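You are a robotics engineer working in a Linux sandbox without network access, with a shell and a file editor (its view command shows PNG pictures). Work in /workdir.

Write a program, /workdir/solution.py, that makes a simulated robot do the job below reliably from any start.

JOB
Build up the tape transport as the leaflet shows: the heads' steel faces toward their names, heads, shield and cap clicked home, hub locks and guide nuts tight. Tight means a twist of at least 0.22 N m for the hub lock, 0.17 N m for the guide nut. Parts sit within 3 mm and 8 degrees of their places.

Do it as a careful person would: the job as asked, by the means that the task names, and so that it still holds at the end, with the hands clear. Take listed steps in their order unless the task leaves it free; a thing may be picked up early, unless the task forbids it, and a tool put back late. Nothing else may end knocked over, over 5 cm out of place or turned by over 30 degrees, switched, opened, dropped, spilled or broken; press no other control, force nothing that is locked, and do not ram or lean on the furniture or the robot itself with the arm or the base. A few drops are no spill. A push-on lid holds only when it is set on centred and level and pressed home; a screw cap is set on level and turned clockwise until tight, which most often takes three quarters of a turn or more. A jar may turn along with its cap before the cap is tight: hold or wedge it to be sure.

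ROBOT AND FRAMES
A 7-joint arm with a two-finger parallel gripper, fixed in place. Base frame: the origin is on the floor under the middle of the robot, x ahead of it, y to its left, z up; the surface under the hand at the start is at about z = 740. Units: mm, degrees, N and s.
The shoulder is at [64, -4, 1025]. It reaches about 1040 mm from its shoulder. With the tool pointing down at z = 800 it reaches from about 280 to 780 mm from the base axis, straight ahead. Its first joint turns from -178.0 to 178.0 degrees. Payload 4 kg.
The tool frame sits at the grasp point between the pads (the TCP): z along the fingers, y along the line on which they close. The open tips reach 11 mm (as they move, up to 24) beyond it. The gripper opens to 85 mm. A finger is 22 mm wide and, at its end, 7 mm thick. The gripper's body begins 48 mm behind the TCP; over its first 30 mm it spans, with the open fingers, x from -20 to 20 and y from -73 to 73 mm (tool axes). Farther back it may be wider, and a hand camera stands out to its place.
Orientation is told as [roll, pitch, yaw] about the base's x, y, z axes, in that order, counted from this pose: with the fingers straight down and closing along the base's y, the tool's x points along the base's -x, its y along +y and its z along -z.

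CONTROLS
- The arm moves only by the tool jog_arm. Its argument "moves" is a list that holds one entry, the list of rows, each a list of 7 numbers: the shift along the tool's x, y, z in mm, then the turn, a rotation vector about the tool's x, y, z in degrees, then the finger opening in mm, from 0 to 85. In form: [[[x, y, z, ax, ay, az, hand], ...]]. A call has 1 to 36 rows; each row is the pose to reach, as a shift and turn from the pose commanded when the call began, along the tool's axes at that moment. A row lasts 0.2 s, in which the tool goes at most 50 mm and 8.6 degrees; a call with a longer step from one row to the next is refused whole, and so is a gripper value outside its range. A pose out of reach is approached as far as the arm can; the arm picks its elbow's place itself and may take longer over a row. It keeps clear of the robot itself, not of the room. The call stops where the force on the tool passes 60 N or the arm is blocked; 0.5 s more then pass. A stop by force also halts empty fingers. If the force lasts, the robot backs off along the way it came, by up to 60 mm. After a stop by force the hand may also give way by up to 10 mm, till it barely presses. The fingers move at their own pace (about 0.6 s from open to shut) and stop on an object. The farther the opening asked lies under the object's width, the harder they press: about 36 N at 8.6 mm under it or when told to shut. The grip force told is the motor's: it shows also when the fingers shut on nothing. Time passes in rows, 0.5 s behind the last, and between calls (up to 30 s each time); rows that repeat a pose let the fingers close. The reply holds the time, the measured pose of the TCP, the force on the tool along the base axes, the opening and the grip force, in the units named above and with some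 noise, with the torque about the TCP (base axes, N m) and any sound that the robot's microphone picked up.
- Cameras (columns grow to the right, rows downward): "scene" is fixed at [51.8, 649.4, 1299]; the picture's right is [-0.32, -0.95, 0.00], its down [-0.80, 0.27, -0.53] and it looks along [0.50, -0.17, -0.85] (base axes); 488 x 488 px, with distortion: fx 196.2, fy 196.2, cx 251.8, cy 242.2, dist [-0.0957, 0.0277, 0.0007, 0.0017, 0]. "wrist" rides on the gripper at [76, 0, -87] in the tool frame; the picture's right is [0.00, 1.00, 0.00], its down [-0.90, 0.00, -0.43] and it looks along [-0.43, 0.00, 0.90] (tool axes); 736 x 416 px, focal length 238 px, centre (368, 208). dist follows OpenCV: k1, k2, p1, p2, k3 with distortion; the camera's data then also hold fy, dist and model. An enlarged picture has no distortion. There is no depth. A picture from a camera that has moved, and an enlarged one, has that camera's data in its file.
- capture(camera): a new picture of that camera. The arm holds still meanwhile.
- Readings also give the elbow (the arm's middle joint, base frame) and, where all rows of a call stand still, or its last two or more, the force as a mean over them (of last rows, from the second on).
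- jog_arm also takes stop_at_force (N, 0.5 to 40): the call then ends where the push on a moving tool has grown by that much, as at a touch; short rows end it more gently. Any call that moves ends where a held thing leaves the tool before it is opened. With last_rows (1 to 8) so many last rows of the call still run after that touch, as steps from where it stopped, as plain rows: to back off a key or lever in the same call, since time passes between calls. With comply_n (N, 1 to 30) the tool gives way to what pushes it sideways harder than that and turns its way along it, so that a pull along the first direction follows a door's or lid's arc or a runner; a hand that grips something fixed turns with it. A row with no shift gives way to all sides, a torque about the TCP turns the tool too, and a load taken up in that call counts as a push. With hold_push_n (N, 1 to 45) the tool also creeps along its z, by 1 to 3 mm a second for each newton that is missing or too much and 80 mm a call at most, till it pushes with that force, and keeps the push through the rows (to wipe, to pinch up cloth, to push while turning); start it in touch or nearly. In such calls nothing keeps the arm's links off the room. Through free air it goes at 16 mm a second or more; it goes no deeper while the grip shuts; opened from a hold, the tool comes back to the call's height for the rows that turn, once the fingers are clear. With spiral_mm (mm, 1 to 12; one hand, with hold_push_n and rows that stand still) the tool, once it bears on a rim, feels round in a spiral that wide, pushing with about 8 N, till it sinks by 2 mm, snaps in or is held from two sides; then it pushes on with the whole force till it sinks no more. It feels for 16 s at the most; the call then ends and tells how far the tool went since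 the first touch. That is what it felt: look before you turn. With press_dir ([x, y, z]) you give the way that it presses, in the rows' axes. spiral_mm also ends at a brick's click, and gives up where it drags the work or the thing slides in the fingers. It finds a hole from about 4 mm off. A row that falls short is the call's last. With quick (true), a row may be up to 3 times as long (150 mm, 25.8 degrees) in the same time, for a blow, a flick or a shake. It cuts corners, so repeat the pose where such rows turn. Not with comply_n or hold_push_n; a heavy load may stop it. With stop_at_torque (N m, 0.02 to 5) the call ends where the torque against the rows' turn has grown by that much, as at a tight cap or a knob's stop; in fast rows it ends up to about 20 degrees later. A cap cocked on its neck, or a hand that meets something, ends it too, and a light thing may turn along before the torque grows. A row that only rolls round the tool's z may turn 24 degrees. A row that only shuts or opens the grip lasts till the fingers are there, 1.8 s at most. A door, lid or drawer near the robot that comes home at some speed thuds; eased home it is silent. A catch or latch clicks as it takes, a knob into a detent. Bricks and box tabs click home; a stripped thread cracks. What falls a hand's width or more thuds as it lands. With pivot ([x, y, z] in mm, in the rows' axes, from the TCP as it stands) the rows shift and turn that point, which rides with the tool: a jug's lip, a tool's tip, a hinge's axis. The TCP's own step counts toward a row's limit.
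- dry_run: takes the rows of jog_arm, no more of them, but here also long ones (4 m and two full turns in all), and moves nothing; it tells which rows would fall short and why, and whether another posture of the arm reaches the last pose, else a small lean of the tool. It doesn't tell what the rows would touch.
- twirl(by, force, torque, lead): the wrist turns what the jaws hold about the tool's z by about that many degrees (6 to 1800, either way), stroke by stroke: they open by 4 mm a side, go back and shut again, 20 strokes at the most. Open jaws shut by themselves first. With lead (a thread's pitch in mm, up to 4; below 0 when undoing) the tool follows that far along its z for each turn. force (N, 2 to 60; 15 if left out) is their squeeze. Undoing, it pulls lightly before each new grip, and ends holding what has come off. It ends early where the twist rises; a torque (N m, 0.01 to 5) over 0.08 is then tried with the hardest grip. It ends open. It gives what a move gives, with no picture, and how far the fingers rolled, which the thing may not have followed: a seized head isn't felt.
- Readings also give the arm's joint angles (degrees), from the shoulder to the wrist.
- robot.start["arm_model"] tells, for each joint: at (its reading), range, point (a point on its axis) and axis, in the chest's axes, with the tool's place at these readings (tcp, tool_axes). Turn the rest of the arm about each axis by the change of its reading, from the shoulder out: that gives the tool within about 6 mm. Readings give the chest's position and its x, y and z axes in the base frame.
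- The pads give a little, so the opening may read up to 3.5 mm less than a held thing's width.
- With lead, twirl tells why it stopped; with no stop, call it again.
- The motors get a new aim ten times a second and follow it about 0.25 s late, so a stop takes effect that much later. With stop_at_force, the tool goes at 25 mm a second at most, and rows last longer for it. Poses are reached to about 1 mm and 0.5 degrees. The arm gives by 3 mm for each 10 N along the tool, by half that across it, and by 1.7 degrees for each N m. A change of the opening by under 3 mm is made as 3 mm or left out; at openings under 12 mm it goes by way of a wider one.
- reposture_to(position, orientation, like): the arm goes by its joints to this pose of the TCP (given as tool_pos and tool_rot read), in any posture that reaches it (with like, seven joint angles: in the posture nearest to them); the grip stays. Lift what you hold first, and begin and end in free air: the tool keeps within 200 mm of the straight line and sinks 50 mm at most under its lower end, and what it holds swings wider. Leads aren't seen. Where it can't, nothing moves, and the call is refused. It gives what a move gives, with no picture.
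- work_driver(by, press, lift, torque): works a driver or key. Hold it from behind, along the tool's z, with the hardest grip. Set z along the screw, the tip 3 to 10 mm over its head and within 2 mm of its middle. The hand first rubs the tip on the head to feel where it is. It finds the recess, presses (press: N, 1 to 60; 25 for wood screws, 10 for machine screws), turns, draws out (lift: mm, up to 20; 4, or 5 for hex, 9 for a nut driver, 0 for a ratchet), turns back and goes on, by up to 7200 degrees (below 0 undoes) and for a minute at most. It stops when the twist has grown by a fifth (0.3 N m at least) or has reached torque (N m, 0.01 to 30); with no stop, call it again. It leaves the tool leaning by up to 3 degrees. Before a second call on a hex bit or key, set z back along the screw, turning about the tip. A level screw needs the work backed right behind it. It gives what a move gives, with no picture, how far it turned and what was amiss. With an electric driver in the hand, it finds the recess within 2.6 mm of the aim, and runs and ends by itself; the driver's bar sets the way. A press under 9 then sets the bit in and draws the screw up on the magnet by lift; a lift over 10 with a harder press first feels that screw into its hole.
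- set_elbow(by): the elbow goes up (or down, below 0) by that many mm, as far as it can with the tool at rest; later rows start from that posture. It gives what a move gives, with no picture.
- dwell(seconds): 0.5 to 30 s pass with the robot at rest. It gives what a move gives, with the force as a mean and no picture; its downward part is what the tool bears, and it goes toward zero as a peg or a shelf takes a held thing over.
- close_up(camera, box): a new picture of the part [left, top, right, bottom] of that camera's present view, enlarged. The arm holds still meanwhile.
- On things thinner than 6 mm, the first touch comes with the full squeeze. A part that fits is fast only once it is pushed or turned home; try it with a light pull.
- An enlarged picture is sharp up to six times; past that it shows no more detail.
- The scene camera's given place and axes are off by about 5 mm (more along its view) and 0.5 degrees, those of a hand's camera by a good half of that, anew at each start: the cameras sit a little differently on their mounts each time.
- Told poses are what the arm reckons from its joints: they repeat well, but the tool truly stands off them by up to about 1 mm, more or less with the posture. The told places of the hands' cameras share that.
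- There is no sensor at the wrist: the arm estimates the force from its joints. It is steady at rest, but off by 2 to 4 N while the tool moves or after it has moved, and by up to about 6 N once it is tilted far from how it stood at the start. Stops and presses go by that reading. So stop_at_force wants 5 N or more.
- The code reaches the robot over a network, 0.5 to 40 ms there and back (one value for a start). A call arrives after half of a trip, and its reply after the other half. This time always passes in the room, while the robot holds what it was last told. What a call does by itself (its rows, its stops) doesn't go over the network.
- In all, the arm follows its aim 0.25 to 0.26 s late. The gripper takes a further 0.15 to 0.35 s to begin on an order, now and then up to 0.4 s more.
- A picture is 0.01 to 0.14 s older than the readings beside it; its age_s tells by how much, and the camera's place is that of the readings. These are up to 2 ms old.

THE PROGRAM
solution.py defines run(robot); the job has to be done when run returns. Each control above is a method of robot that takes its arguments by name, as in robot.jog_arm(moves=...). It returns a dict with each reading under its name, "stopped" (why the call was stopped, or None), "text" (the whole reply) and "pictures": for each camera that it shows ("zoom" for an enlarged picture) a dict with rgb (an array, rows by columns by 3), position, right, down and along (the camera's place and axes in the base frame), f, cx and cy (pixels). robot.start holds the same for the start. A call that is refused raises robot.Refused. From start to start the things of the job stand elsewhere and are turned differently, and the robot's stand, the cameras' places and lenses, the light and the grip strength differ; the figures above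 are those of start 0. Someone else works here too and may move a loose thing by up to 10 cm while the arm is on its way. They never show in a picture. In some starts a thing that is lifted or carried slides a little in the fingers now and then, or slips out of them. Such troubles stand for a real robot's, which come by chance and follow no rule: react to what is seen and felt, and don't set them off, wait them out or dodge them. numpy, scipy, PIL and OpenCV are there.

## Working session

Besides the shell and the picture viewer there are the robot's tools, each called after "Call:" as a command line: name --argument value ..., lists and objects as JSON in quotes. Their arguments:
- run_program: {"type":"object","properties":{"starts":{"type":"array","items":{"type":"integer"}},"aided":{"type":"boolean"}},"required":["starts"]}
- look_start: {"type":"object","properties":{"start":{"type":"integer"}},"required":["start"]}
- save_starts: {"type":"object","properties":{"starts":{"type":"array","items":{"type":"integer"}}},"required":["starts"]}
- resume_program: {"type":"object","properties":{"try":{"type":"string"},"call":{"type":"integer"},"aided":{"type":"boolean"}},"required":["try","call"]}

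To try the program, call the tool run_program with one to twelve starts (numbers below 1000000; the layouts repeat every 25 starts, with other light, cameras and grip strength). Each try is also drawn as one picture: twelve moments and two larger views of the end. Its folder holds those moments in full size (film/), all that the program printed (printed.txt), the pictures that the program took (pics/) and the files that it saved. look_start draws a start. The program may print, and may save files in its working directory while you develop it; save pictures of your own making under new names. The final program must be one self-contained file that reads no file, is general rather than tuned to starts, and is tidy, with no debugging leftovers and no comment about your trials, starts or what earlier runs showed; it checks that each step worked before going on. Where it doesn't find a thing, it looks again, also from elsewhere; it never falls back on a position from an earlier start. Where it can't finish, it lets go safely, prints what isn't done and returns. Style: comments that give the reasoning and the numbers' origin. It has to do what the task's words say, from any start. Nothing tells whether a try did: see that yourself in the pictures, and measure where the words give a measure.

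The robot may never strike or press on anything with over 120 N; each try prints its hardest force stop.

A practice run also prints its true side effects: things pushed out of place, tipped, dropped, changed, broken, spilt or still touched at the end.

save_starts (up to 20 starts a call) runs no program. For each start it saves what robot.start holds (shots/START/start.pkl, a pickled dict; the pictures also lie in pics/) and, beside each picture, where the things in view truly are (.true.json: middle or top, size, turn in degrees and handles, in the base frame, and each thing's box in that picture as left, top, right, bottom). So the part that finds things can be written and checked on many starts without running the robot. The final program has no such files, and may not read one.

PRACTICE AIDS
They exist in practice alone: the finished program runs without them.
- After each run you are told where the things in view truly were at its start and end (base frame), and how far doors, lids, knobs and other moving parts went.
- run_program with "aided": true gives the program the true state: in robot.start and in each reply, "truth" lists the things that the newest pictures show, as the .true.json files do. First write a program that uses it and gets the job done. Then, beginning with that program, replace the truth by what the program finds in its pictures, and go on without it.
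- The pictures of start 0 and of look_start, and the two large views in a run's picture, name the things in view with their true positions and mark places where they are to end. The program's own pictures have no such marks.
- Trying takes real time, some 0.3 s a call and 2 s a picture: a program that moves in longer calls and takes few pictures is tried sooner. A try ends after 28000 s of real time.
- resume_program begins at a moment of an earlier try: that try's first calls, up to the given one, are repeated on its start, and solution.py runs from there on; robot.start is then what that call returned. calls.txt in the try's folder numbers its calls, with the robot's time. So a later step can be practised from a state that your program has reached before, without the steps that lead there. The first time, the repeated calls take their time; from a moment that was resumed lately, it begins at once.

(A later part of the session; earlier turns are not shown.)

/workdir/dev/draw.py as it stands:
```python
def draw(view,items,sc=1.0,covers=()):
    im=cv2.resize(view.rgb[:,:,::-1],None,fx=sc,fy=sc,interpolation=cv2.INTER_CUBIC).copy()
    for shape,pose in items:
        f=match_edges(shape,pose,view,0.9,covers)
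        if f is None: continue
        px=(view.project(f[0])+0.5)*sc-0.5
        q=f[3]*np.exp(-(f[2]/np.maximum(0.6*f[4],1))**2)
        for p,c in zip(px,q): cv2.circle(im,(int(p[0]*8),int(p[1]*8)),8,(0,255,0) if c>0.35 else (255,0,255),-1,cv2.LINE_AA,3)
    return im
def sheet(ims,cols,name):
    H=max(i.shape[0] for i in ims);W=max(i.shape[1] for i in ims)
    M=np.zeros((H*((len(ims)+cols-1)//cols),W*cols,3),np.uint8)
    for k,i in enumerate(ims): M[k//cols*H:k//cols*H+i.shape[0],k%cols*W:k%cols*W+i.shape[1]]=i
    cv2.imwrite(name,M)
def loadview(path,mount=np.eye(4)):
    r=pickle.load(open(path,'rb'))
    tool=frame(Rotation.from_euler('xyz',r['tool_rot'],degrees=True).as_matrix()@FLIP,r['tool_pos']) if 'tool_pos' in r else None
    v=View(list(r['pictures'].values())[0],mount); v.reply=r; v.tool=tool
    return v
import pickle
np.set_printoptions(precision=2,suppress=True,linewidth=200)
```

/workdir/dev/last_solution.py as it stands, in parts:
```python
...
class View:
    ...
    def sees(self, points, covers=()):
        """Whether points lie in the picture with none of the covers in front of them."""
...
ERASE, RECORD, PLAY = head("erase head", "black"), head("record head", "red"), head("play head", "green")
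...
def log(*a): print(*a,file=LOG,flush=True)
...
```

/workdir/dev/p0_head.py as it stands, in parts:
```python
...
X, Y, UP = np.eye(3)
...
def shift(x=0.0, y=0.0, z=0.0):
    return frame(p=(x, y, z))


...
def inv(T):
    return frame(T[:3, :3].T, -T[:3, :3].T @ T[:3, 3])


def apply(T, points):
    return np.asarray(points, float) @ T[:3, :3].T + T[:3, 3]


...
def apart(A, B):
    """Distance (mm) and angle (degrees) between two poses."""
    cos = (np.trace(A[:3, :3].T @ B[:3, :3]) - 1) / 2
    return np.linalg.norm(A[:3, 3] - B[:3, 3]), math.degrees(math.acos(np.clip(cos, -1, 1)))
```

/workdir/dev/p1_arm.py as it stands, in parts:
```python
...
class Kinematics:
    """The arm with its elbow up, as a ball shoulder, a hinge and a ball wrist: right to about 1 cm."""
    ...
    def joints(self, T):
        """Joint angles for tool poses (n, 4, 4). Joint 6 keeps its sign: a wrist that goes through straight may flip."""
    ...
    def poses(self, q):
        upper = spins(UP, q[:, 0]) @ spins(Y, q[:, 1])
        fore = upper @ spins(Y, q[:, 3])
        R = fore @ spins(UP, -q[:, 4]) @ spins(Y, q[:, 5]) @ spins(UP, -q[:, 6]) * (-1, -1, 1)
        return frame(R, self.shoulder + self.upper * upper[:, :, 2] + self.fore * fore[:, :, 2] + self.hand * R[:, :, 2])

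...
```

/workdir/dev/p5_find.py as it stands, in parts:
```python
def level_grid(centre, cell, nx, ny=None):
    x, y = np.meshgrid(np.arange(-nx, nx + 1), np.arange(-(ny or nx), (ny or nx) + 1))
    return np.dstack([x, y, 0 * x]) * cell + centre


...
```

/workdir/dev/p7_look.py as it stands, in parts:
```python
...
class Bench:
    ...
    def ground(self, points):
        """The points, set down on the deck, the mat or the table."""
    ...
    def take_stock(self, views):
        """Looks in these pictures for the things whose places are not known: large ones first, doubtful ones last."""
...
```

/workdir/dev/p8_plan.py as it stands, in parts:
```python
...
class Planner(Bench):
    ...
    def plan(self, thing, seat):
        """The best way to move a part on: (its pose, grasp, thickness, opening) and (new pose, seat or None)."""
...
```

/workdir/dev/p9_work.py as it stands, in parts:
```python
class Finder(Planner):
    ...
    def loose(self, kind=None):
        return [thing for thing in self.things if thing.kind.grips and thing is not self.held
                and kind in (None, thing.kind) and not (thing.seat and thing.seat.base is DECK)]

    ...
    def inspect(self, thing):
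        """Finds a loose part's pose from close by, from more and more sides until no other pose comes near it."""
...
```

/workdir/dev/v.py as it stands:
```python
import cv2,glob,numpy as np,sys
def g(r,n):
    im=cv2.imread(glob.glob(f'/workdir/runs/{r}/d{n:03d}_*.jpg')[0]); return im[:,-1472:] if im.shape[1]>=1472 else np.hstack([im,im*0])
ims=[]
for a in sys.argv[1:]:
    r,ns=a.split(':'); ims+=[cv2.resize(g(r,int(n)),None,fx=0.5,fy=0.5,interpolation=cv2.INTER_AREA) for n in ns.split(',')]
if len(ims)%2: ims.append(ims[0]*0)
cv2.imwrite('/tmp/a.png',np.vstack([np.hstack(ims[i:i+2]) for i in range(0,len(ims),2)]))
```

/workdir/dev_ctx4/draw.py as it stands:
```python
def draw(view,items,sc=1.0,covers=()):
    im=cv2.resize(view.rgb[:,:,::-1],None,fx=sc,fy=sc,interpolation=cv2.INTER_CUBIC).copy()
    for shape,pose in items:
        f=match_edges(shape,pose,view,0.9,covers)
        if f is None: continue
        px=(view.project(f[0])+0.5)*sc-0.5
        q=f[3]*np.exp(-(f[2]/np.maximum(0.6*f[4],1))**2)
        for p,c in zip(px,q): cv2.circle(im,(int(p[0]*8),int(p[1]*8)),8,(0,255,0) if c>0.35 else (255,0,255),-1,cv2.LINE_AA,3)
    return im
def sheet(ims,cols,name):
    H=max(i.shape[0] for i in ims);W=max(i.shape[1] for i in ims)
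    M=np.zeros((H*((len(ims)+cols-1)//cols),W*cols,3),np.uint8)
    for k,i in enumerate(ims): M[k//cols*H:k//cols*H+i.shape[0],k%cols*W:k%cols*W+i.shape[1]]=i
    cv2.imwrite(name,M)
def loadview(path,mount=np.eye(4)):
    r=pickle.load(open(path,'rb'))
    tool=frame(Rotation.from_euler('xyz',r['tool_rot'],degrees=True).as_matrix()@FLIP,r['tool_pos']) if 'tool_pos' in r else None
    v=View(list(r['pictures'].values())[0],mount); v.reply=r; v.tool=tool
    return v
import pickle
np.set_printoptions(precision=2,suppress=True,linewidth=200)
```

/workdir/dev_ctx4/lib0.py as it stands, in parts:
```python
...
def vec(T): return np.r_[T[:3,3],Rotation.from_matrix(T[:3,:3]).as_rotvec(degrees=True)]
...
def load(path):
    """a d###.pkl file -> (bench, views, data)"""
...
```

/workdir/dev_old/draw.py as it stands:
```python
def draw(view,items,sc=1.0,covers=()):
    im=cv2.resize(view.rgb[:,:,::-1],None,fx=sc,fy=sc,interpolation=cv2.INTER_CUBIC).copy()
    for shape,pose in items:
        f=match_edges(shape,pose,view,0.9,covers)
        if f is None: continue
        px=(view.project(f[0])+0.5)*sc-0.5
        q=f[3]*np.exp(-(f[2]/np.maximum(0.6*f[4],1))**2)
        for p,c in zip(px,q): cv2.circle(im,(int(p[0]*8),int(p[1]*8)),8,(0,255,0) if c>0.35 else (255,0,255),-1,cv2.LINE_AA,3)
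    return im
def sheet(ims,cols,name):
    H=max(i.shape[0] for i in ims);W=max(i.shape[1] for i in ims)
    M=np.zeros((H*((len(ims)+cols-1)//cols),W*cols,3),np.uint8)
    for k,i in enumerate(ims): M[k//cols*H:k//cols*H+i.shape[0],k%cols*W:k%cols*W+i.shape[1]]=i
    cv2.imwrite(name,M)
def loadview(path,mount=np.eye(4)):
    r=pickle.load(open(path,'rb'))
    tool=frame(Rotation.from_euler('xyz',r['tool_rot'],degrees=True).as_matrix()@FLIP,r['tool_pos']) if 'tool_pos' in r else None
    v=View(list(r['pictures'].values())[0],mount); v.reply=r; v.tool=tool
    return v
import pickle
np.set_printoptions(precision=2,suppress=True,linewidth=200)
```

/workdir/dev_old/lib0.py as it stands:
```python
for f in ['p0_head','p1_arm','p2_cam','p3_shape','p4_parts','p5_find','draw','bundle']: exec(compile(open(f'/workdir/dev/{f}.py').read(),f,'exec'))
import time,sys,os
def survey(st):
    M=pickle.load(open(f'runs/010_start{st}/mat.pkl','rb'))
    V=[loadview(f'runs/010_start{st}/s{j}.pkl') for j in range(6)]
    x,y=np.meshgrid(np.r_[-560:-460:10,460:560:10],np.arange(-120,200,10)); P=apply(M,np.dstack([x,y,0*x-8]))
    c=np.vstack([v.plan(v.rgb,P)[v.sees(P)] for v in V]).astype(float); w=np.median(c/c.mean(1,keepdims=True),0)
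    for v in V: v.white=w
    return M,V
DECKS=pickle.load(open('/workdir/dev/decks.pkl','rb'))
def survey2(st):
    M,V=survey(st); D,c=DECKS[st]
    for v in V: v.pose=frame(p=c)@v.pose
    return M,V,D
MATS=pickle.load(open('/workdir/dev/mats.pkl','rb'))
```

View /tmp/a.png

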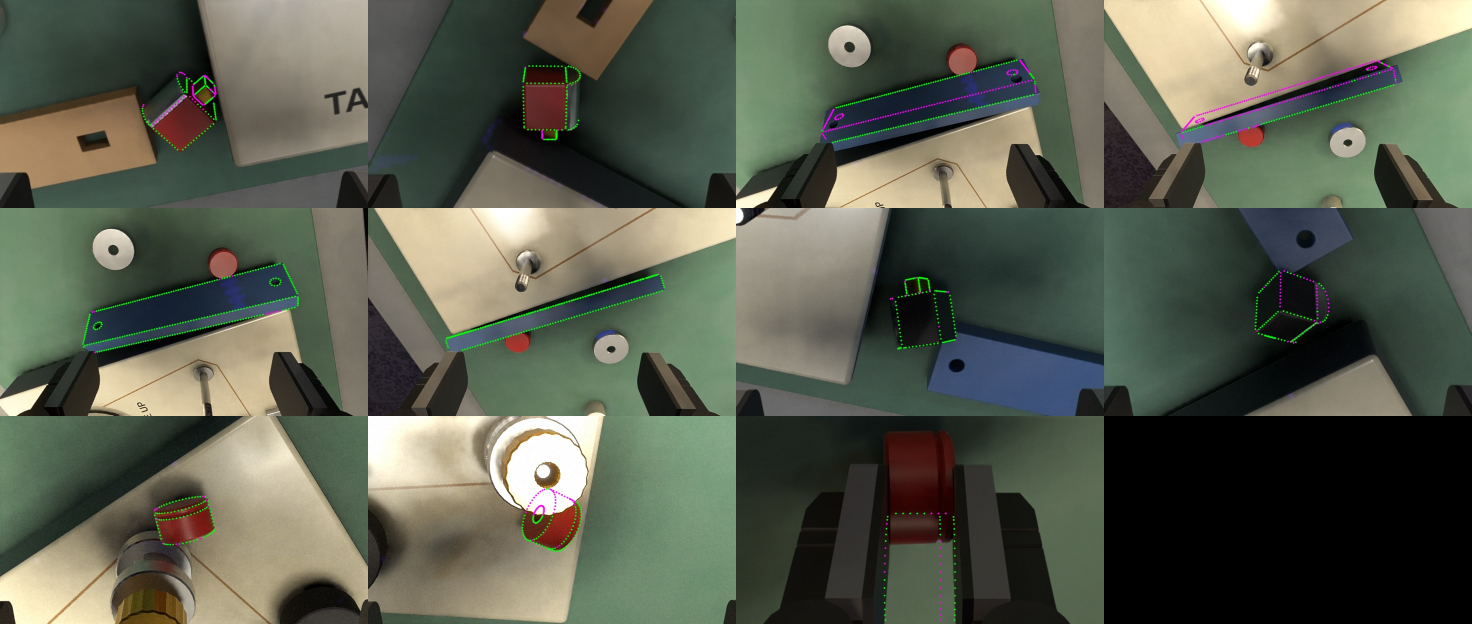

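```bash
cd /workdir && for s in 27 40 43 44 30; do echo "== $s"; grep -n "TESTDROP.*head\|SETBACK.*head\|head inspect\|search" runs/051_start$s/log.txt | tac | awk '{print} /TESTDROP/{exit}' | tac | head -8 | cut -c1-190; done
```

```text
== 27
209:  TESTDROP play head 15 23 [142.05 457.78 889.87] heard: thud
210:SETBACK the play head slipped out t=1556 call=518 F=[0.4 0.1 2.9] w=15.2 the held thing left the tool [142.3 458.3 847.7] 
212:  search; lacking {} d094_search
213:play head inspect 2 0.18 rival 0.18 (was 0.25) [163.03 413.51 759.24] moved [ 5.83 -2.16  0.49] up [ 0.97 -0.17  0.15] d095_inspect t=1582 call=529 F=[1.2 0.5 0.7] w=85.1 
214:SETBACK the play head is not where it was t=1582 call=529 F=[1.2 0.5 0.7] w=85.1  [157.8 408.1 845. ] 
216:  search; lacking {'play head': 1} d096_search
222:  search; lacking {} d097_search
223:play head inspect 2 0.17 rival 0.13 (was 0.36) [ 25.35 524.95 756.77] moved [ 9.73 -5.63 -1.71] up [0.36 0.51 0.78] d098_inspect t=1653 call=551 F=[0.4 0.9 0.7] w=85.1 
== 40
130:  TESTDROP record head 1 23 [239.02 340.61 864.69] heard: thud
131:SETBACK the record head slipped out t=594 call=294 F=[ 1.4 -0.5  1.1] w=15.2 the held thing left the tool [246.4 322.6 855.6] 
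132:  search; lacking {'record head': 1} d053_search
139:  search; lacking {'record head': 1} d054_search
143:  search; lacking {'record head': 1} d055_search
148:  search; lacking {'record head': 1} d056_search
149:  search; lacking {'record head': 1} d057_search
150:  search; lacking {'record head': 1} d058_search
== 43
188:  TESTDROP erase head 12 18 [383.09 296.22 889.91] 
189:SETBACK the erase head slipped out t=921 call=423 F=[-1.8  0.1  1.8] w=15.2 the held thing left the tool [383.7 295.9 875.3] 
191:SETBACK the erase head is not on its seat t=929 call=429 F=[2.  0.5 1. ] w=84.8  [362.4 287.5 885.2] 
192:erase head inspect 2 0.21 rival 0.16 (was 0.59) [366.35 299.01 813.27] moved [-11.66  -1.74  13.01] up [-0.34 -0.88  0.33] d074_inspect t=939 call=434 F=[-0.2  1.9 -0.1] w=84.8 
193:SETBACK the erase head is not where it was t=939 call=434 F=[-0.2  1.9 -0.1] w=84.8  [386.2 292.3 888.4] 
194:  search; lacking {} d075_search
195:erase head inspect 2 0.12 rival 0.10 (was 0.31) [391.66 160.11 780.23] moved [-15.55  -1.92 -13.56] up [ 0.24 -0.89  0.4 ] d076_inspect t=992 call=443 F=[0.2 0.6 2.2] w=84.8 
196:SETBACK the erase head is not where it was t=992 call=443 F=[0.2 0.6 2.2] w=84.8  [405.6 152.5 881.9] 
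== 44
178:  TESTDROP record head 18 25 [194.69 601.3  822.68] 
179:SETBACK the record head slipped out t=782 call=396 F=[ 0.6 -3.2 -0.4] w=14.8 the held thing left the tool [154.9 453.9 828.4] heard: thud
180:  search; lacking {'record head': 1} d070_search
187:  search; lacking {'record head': 1} d071_search
190:  search; lacking {'record head': 1} d072_search
194:  search; lacking {'record head': 1} d073_search
195:  search; lacking {} d074_search
196:record head inspect 2 0.18 rival 0.16 (was 0.27) [406.87 346.26 792.27] moved [-4.15 10.85 -7.13] up [ 0.78 -0.01  0.63] d075_inspect t=883 call=432 F=[ 0.  -2.  -0.6] w=85.2 
== 30
234:  TESTDROP play head 2 19 [245.86 392.61 872.4 ] 
235:SETBACK the play head slipped out t=994 call=480 F=[-0.1  1.  -0.1] w=15.2 the held thing left the tool [261.1 389.9 872.7] 
238:  search; lacking {} d086_search
239:play head inspect 2 0.17 rival 0.16 (was 0.54) [115.1  581.95 764.65] moved [-16.56   5.39  -6.99] up [ 0.1  -0.94  0.33] d087_inspect t=1017 call=489 F=[ 1.7 -0.4 -0.6] w=85.1 
240:SETBACK the play head is not where it was t=1017 call=489 F=[ 1.7 -0.4 -0.6] w=85.1  [142.9 571.3 859.8] 
242:  search; lacking {'play head': 1} d088_search
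248:  search; lacking {} d089_search
250:play head inspect 2 0.20 rival 0.19 (was 0.43) [861.14 100.63 756.84] moved [-2.02 -3.57  0.46] up [ 0.31 -0.39  0.87] d090_inspect t=1094 call=513 F=[-0.4  1.2 -0.9] w=85.1 
```

```bash
cd /workdir && python3 dev/v.py 051_start27:94 051_start40:53 051_start43:74,75 051_start44:70 051_start30:86
```

```text
(no output)
```

View /tmp/a.png

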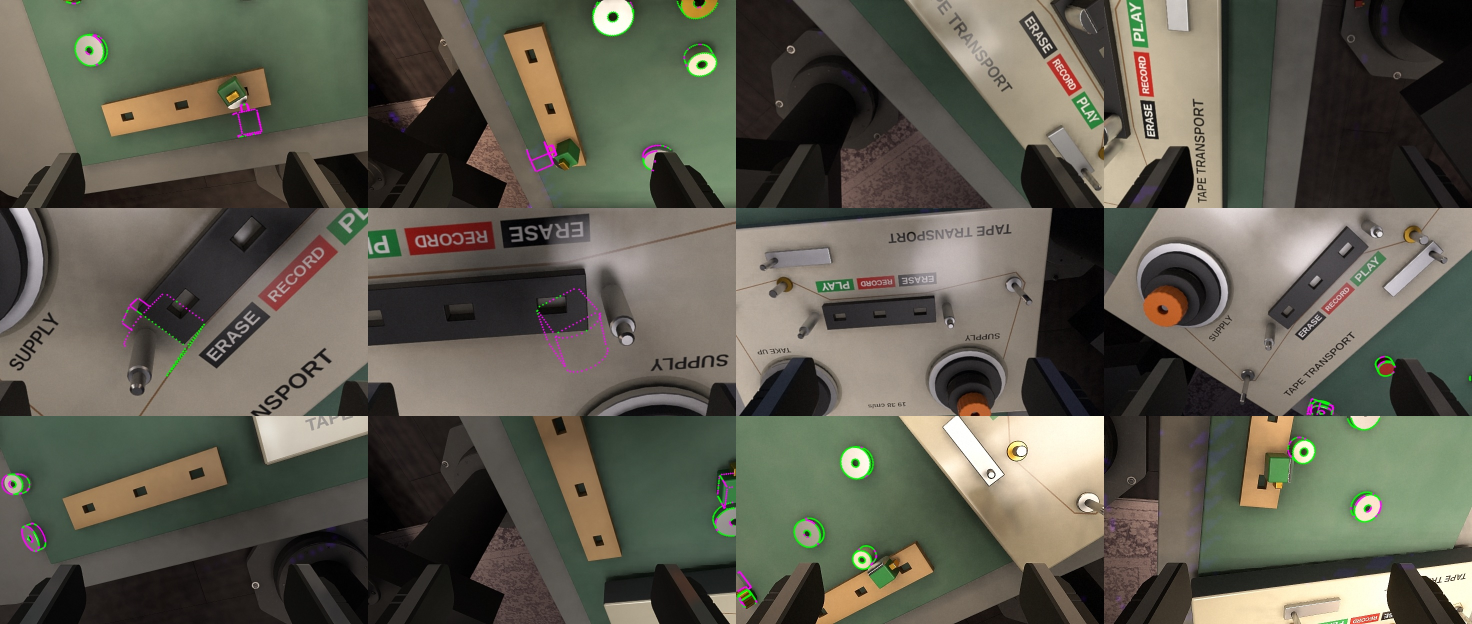

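```bash
cd /workdir && ls runs/051_start43/ | grep search.jpg | head -5; python3 - <<'E'
import cv2,numpy as np,glob
def six(f):
    im=cv2.imread(f); w=736
    t=[im[:,i*w:(i+1)*w] for i in range(im.shape[1]//w)]
    return np.vstack([np.hstack([t[1],t[2],t[5]]),np.hstack([t[0],t[3],t[4]])])
out=[]
for r in ('051_start40','051_start43'):
    fs=[f for f in sorted(glob.glob(f'runs/{r}/d*_search.jpg')) if cv2.imread(f).shape[1]>3000]
    print(fs[-3:]); out.append(cv2.resize(six(fs[-1]),None,fx=0.72,fy=0.72,interpolation=cv2.INTER_AREA))
cv2.imwrite('/tmp/a.png',np.vstack(out))
E
```

```text
d004_search.jpg
d017_search.jpg
d037_search.jpg
d043_search.jpg
d050_search.jpg
['runs/051_start40/d065_search.jpg', 'runs/051_start40/d076_search.jpg', 'runs/051_start40/d087_search.jpg']
['runs/051_start43/d043_search.jpg', 'runs/051_start43/d078_search.jpg']
```

View /tmp/a.png

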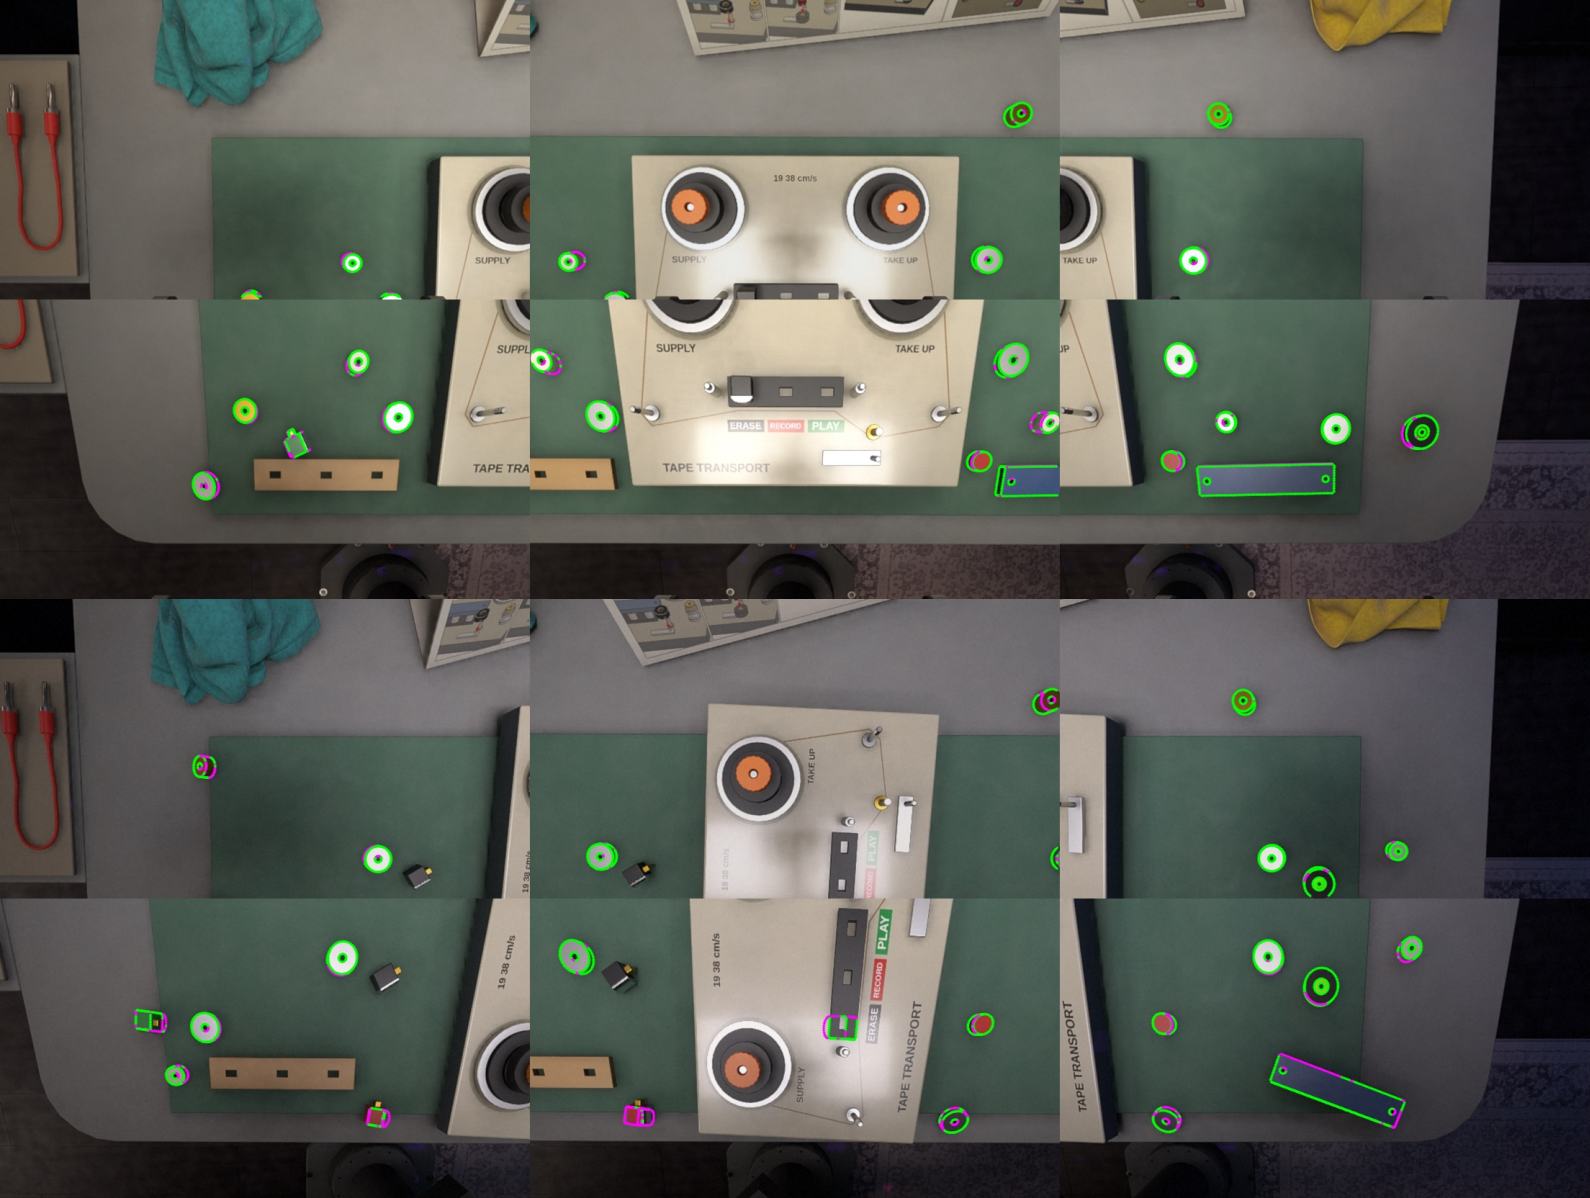

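```bash
cd /workdir && cat > /tmp/t1.py <<'E'
exec(open('/workdir/dev/lib0.py').read())
def DEBUG(tag,*a):
    if tag=='cand': print(a[0].name,round(a[1][0],2),apply(inv(b.mat.pose),a[1][1][:3,3]),a[1][1][2,:3])
b,V,D=load('/workdir/runs/051_start43/d078_search.pkl')
for t in b.loose(ERASE): print('had',t.score,vec(t.pose)); b.things.remove(t)
b.dropped={ERASE}
t0=time.time(); b.take_stock(V); print(time.time()-t0)
for t in b.loose(ERASE): print(t.score,vec(t.pose))
E
python3 /tmp/t1.py; sed -n 188,260p runs/051_start43/log.txt | grep -v review | cut -c1-170 | head -40
```

```text
had 0.6249846290903249 [ 378.52  291.45  815.59   16.63  -42.8  -131.93]
erase head 0.42 [-181.35   -3.03    9.99] [ 1.   -0.01  0.02]
erase head 0.42 [-181.26   -2.98    9.94] [ 1.   -0.01  0.01]
erase head 0.1 [-104.12  160.07   31.73] [-0.01  0.6   0.8 ]
erase head 0.07 [-378.35  233.58   10.23] [ 0.87 -0.39 -0.31]
erase head 0.26 [142.14 165.22  10.01] [-0.31 -0.88  0.37]
erase head 0.27 [-187.71 -148.77    9.63] [-1.   -0.02 -0.  ]
erase head 0.62 [ 50.51 -61.55  67.57] [-0.01  0.59  0.81]
erase head 0.32 [47.   34.32 58.11] [ 0.31 -0.3   0.9 ]
erase head 0.3 [49.63 33.97 49.95] [ 0.3  -0.08  0.95]
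erase head 0.38 [ 60.26 -61.95  55.61] [ 0.   -0.38  0.92]
erase head 0.16 [47.05 -8.82 56.24] [-0.29 -0.01  0.96]
erase head 0.35 [ 34.88 -60.81  47.02] [-0.   -0.23  0.97]
erase head 0.28 [46.19 28.76 77.3 ] [ 0.43 -0.07  0.9 ]
erase head 0.62 [ 50.51 -61.55  67.58] [-0.01  0.59  0.81]
erase head 0.3 [49.63 33.97 49.95] [ 0.3  -0.08  0.95]
erase head 0.53 [ 53.43 -61.62  55.33] [-0.    0.69  0.72]
erase head 0.25 [ -12.01 -111.04   66.56] [-0.79 -0.62 -0.01]
erase head 0.16 [-14.31 -81.8   66.53] [-0.6  -0.78  0.16]
40.32125115394592
0.6249846290902604 [ 378.52  291.45  815.59   16.63  -42.8  -131.93]
  TESTDROP erase head 12 18 [383.09 296.22 889.91] 
SETBACK the erase head slipped out t=921 call=423 F=[-1.8  0.1  1.8] w=15.2 the held thing left the tool [383.7 295.9 875.3] 
  verify 0.19 [ 0.99  0.12 10.05 -0.86 -4.43  1.85] [0.14 0.16 0.19 0.19] d073_verify
SETBACK the erase head is not on its seat t=929 call=429 F=[2.  0.5 1. ] w=84.8  [362.4 287.5 885.2] 
erase head inspect 2 0.21 rival 0.16 (was 0.59) [366.35 299.01 813.27] moved [-11.66  -1.74  13.01] up [-0.34 -0.88  0.33] d074_inspect t=939 call=434 F=[-0.2  1.9 -0.1] 
SETBACK the erase head is not where it was t=939 call=434 F=[-0.2  1.9 -0.1] w=84.8  [386.2 292.3 888.4] 
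  search; lacking {} d075_search
erase head inspect 2 0.12 rival 0.10 (was 0.31) [391.66 160.11 780.23] moved [-15.55  -1.92 -13.56] up [ 0.24 -0.89  0.4 ] d076_inspect t=992 call=443 F=[0.2 0.6 2.2] w=8
SETBACK the erase head is not where it was t=992 call=443 F=[0.2 0.6 2.2] w=84.8  [405.6 152.5 881.9] 
  search; lacking {'erase head': 1} d077_search
  search; lacking {} d078_search
erase head inspect 2 0.23 rival 0.20 (was 0.62) [385.14 288.71 804.61] moved [11.85 -7.4  -9.14] up [-0.22 -0.26  0.94] d079_inspect t=1096 call=467 F=[-1.9  0.4  2.6] w=
SETBACK the erase head is not where it was t=1096 call=467 F=[-1.9  0.4  2.6] w=84.8  [378.2 290.4 906.1] 
  search; lacking {} d080_search
erase head inspect 2 0.09 rival 0.09 (was 0.28) [404.52 120.48 757.8 ] moved [ 2.1  -5.53  4.49] up [-0.51 -0.08  0.85] d081_inspect t=1152 call=478 F=[ 0.1  0.7 -0.3] w=
SETBACK the erase head is not where it was t=1152 call=478 F=[ 0.1  0.7 -0.3] w=84.8  [407.3 120.3 844.2] 
  search; lacking {} d082_search
erase head inspect 2 0.09 rival 0.08 (was 0.38) [401.73 204.19 800.42] moved [12.22 11.94  1.31] up [ 0.29 -0.92  0.27] d083_inspect t=1200 call=487 F=[0.2 0.6 0.2] w=84.
SETBACK the erase head is not where it was t=1200 call=487 F=[0.2 0.6 0.2] w=84.8  [395.5 193.2 887.3] 
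  search; lacking {} d084_search
erase head inspect 2 0.12 rival 0.10 (was 0.31) [341.09 166.23 806.59] moved [-14.64   3.32   6.56] up [ 0.98 -0.    0.22] d085_inspect t=1249 call=496 F=[-0.9  0.7  1. ]
SETBACK the erase head is not where it was t=1249 call=496 F=[-0.9  0.7  1. ] w=84.8  [363.2 153.8 886.3] 
  search; lacking {} d086_search
erase head inspect 2 0.25 rival 0.20 (was 0.32) [383.74 283.56 804.91] moved [ 6.23 15.15 -3.96] up [-0.28  0.42  0.87] d087_inspect t=1297 call=505 F=[-1.3 -0.8  1.4] w=
erase head inspect 4 0.15 rival 0.15 (was 0.32) [394.96 275.89 816.49] moved [ 9.12 13.67  5.64] up [-0.29 -0.86  0.42] d088_inspect t=1323 call=509 F=[-1.   0.9 -1.1] w=
SETBACK the erase head is not where it was t=1323 call=509 F=[-1.   0.9 -1.1] w=84.8  [404.7 278.8 895.8] 
  search; lacking {} d089_search
erase head inspect 2 0.24 rival 0.23 (was 0.29) [453.21 354.69 803.61] moved [ 6.02  1.16 -0.93] up [-0.    0.23  0.97] d090_inspect t=1390 call=518 F=[-1.1  0.1  1.2] w=
SETBACK the erase head is not where it was t=1390 call=518 F=[-1.1  0.1  1.2] w=84.8  [454.1 350.6 896. ] 
  search; lacking {} d091_search
erase head inspect 2 0.37 rival 0.20 (was 0.42) [515.12 311.27 769.12] moved [-13.89   9.63 -22.08] up [ 0.53 -0.76  0.37] d092_inspect t=1445 call=529 F=[ 0.4 -2.   0.4]
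erase head inspect 4 0.18 rival 0.17 (was 0.42) [523.44 304.68 762.59] moved [-12.21   7.46 -24.9 ] up [-0.16 -0.31  0.94] d093_inspect t=1468 call=535 F=[-0.5 -0.8 -0.2]
SETBACK the erase head is not where it was t=1468 call=535 F=[-0.5 -0.8 -0.2] w=84.8  [553.9 312.3 875.2] 
  search; lacking {} d094_search
erase head inspect 2 0.24 rival 0.22 (was 0.29) [453.32 355.28 814.43] moved [-12.27  -6.96 -14.8 ] up [0.31 0.35 0.88] d095_inspect t=1538 call=546 F=[1.9 0.8 1.5] w=84.
SETBACK the erase head is not where it was t=1538 call=546 F=[1.9 0.8 1.5] w=84.8  [444.9 349.6 917.6] 
  search; lacking {} d096_search
erase head inspect 2 0.14 rival 0.14 (was 0.31) [496.69 517.51 754.64] moved [-12.44  12.92 -43.02] up [ 0.2  -0.39  0.9 ] d097_inspect t=1593 call=555 F=[1.  1.5 1.8] w=
SETBACK the erase head is not where it was t=1593 call=555 F=[1.  1.5 1.8] w=84.8  [486.5 493.4 885.7] 
  search; lacking {} d098_search
```

```bash
cd /workdir && python3 - <<'E'
import glob,re
for d in sorted(glob.glob('runs/04[1-5]_*')+glob.glob('runs/051_*')):
    seen=set()
    for l in open(d+'/log.txt'):
        m=re.match(r'(\w+ head) inspect.*?\) \[(.*?)\].*up \[(.*?)\]',l)
        if m and m[1] not in seen:
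            seen.add(m[1]); up=float(m[3].split()[2]); z=float(m[2].split()[2])
            if up>0.6: print(d,m[1],m[2],m[3])
E
cat > /tmp/t2.py <<'E'
exec(open('/workdir/dev/lib0.py').read())
res=[]
for d in sorted(glob.glob('/workdir/runs/045_*')):
    fs=sorted(glob.glob(d+'/d*_last.pkl')+glob.glob(d+'/d*_hold.pkl')); S=pickle.load(open(d+'/start.pkl','rb')); kin=Kinematics(S)
    for a,b in zip(fs,fs[1:]):
        if 'last' in a and 'hold' in b:
            Da,Db=pickle.load(open(a,'rb')),pickle.load(open(b,'rb')); mat=Da['state']['things'][0][1]
            qa,qb=kin.joints(np.array([shift(z=40)@Da['views'][0]['hand'],Db['views'][0]['hand']]))
            P=kin.poses(np.linspace(qa,qb,40))[:,:3,3]; L=apply(inv(mat),P)
            res.append((L[:,1].min(),min(L[0,1],L[-1,1]),L[:,1].max(),max(L[0,1],L[-1,1]),L[:,2].max(),Da['kind']))
res.sort(key=lambda r:r[0]-r[1])
print(len(res)); 
for r in res[:14]: print(np.array(r[:5]),r[5])
print(np.percentile([r[4] for r in res],[10,50,90,100]))
E
python3 /tmp/t2.py
```

```text
runs/042_start7 record head 277.98 298.18 748.81  0.78 -0.    0.62
275
[-219.75 -108.13  -88.1   -88.1   107.6 ] play head
[-211.88 -104.73  -34.29  -34.29  107.59] play head
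[-76.31 -24.69  43.44  43.44 133.19] erase head
[-20.39  10.03  39.47  39.47 130.9 ] erase head
[-59.61 -32.97 -12.47 -25.12 130.29] record head
[-52.15 -26.3   64.72  64.72 130.29] play head
[ -8.26  14.7   38.55  38.55 129.9 ] play head
[-46.05 -27.22  23.59  21.18 131.39] record head
[-117.93 -105.51   73.82   73.82  104.49] erase head
[-55.53 -51.23 -27.65 -27.65 129.89] erase head
[-28.39 -26.76  57.59  49.04 129.29] erase head
[-83.79 -82.96  50.95  50.57 129.1 ] erase head
[ 14.64  14.64 100.47 100.47 135.4 ] reel table
[ 14.79  14.79  99.39  99.39 136.  ] reel table
[109.29 128.79 136.   171.19]
```

```bash
cd /workdir && cat > /tmp/t3.py <<'E'
exec(open('/workdir/dev/lib0.py').read())
out=[]
for r,n in (('051_start43','078'),('050_start35','036')):
    b0,V0,_=load(f'/workdir/runs/{r}/d001_survey.pkl'); b,V,D=load(f'/workdir/runs/{r}/d{n}_search.pkl')
    grid=b.ground(apply(b.mat.pose,level_grid((10,50,0),2,290,126)))+8*UP
    tot=0; cnt=0
    for v0,v in zip(V0,V):
        print(apart(v0.pose,v.pose),end=' ')
        A,B=(np.log(u.plan(u.rgb,grid).astype(np.float32)+20) for u in (v0,v))
        d=cv2.GaussianBlur(B-A,(0,0),0.8); seen=(v0.sees(grid)&v.sees(grid)).astype(np.float32)
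        d-=np.median(d[seen>0],0)
        tot=tot+np.linalg.norm(d,axis=2)*seen; cnt=cnt+seen
    print()
    out.append((tot/np.maximum(cnt,1)*500).clip(0,255).astype(np.uint8)[::-1])
cv2.imwrite('/tmp/a.png',cv2.resize(np.vstack(out),None,fx=1.8,fy=1.8))
E
python3 /tmp/t3.py
```

```text
(np.float64(6.277897780058199), 0.3016478899912056) (np.float64(5.426653346523765), 0.17461483427855912) (np.float64(6.5696848185758405), 0.5722664470693221) (np.float64(5.854438681998301), 0.4028558390811595) (np.float64(5.561794303758783), 0.07514822725764637) (np.float64(5.734818434275856), 0.24159013315385067) 
(np.float64(2.533666599934332), 0.6582326485920804) (np.float64(2.8288166874771057), 0.30626162851476074) (np.float64(2.6377976770003366), 0.3164619733849686) (np.float64(2.340736785909616), 0.4474456854157906) (np.float64(1.8201741305336498), 0.18632796790717637) (np.float64(2.1181435662245707), 0.21068041428873927) 
```

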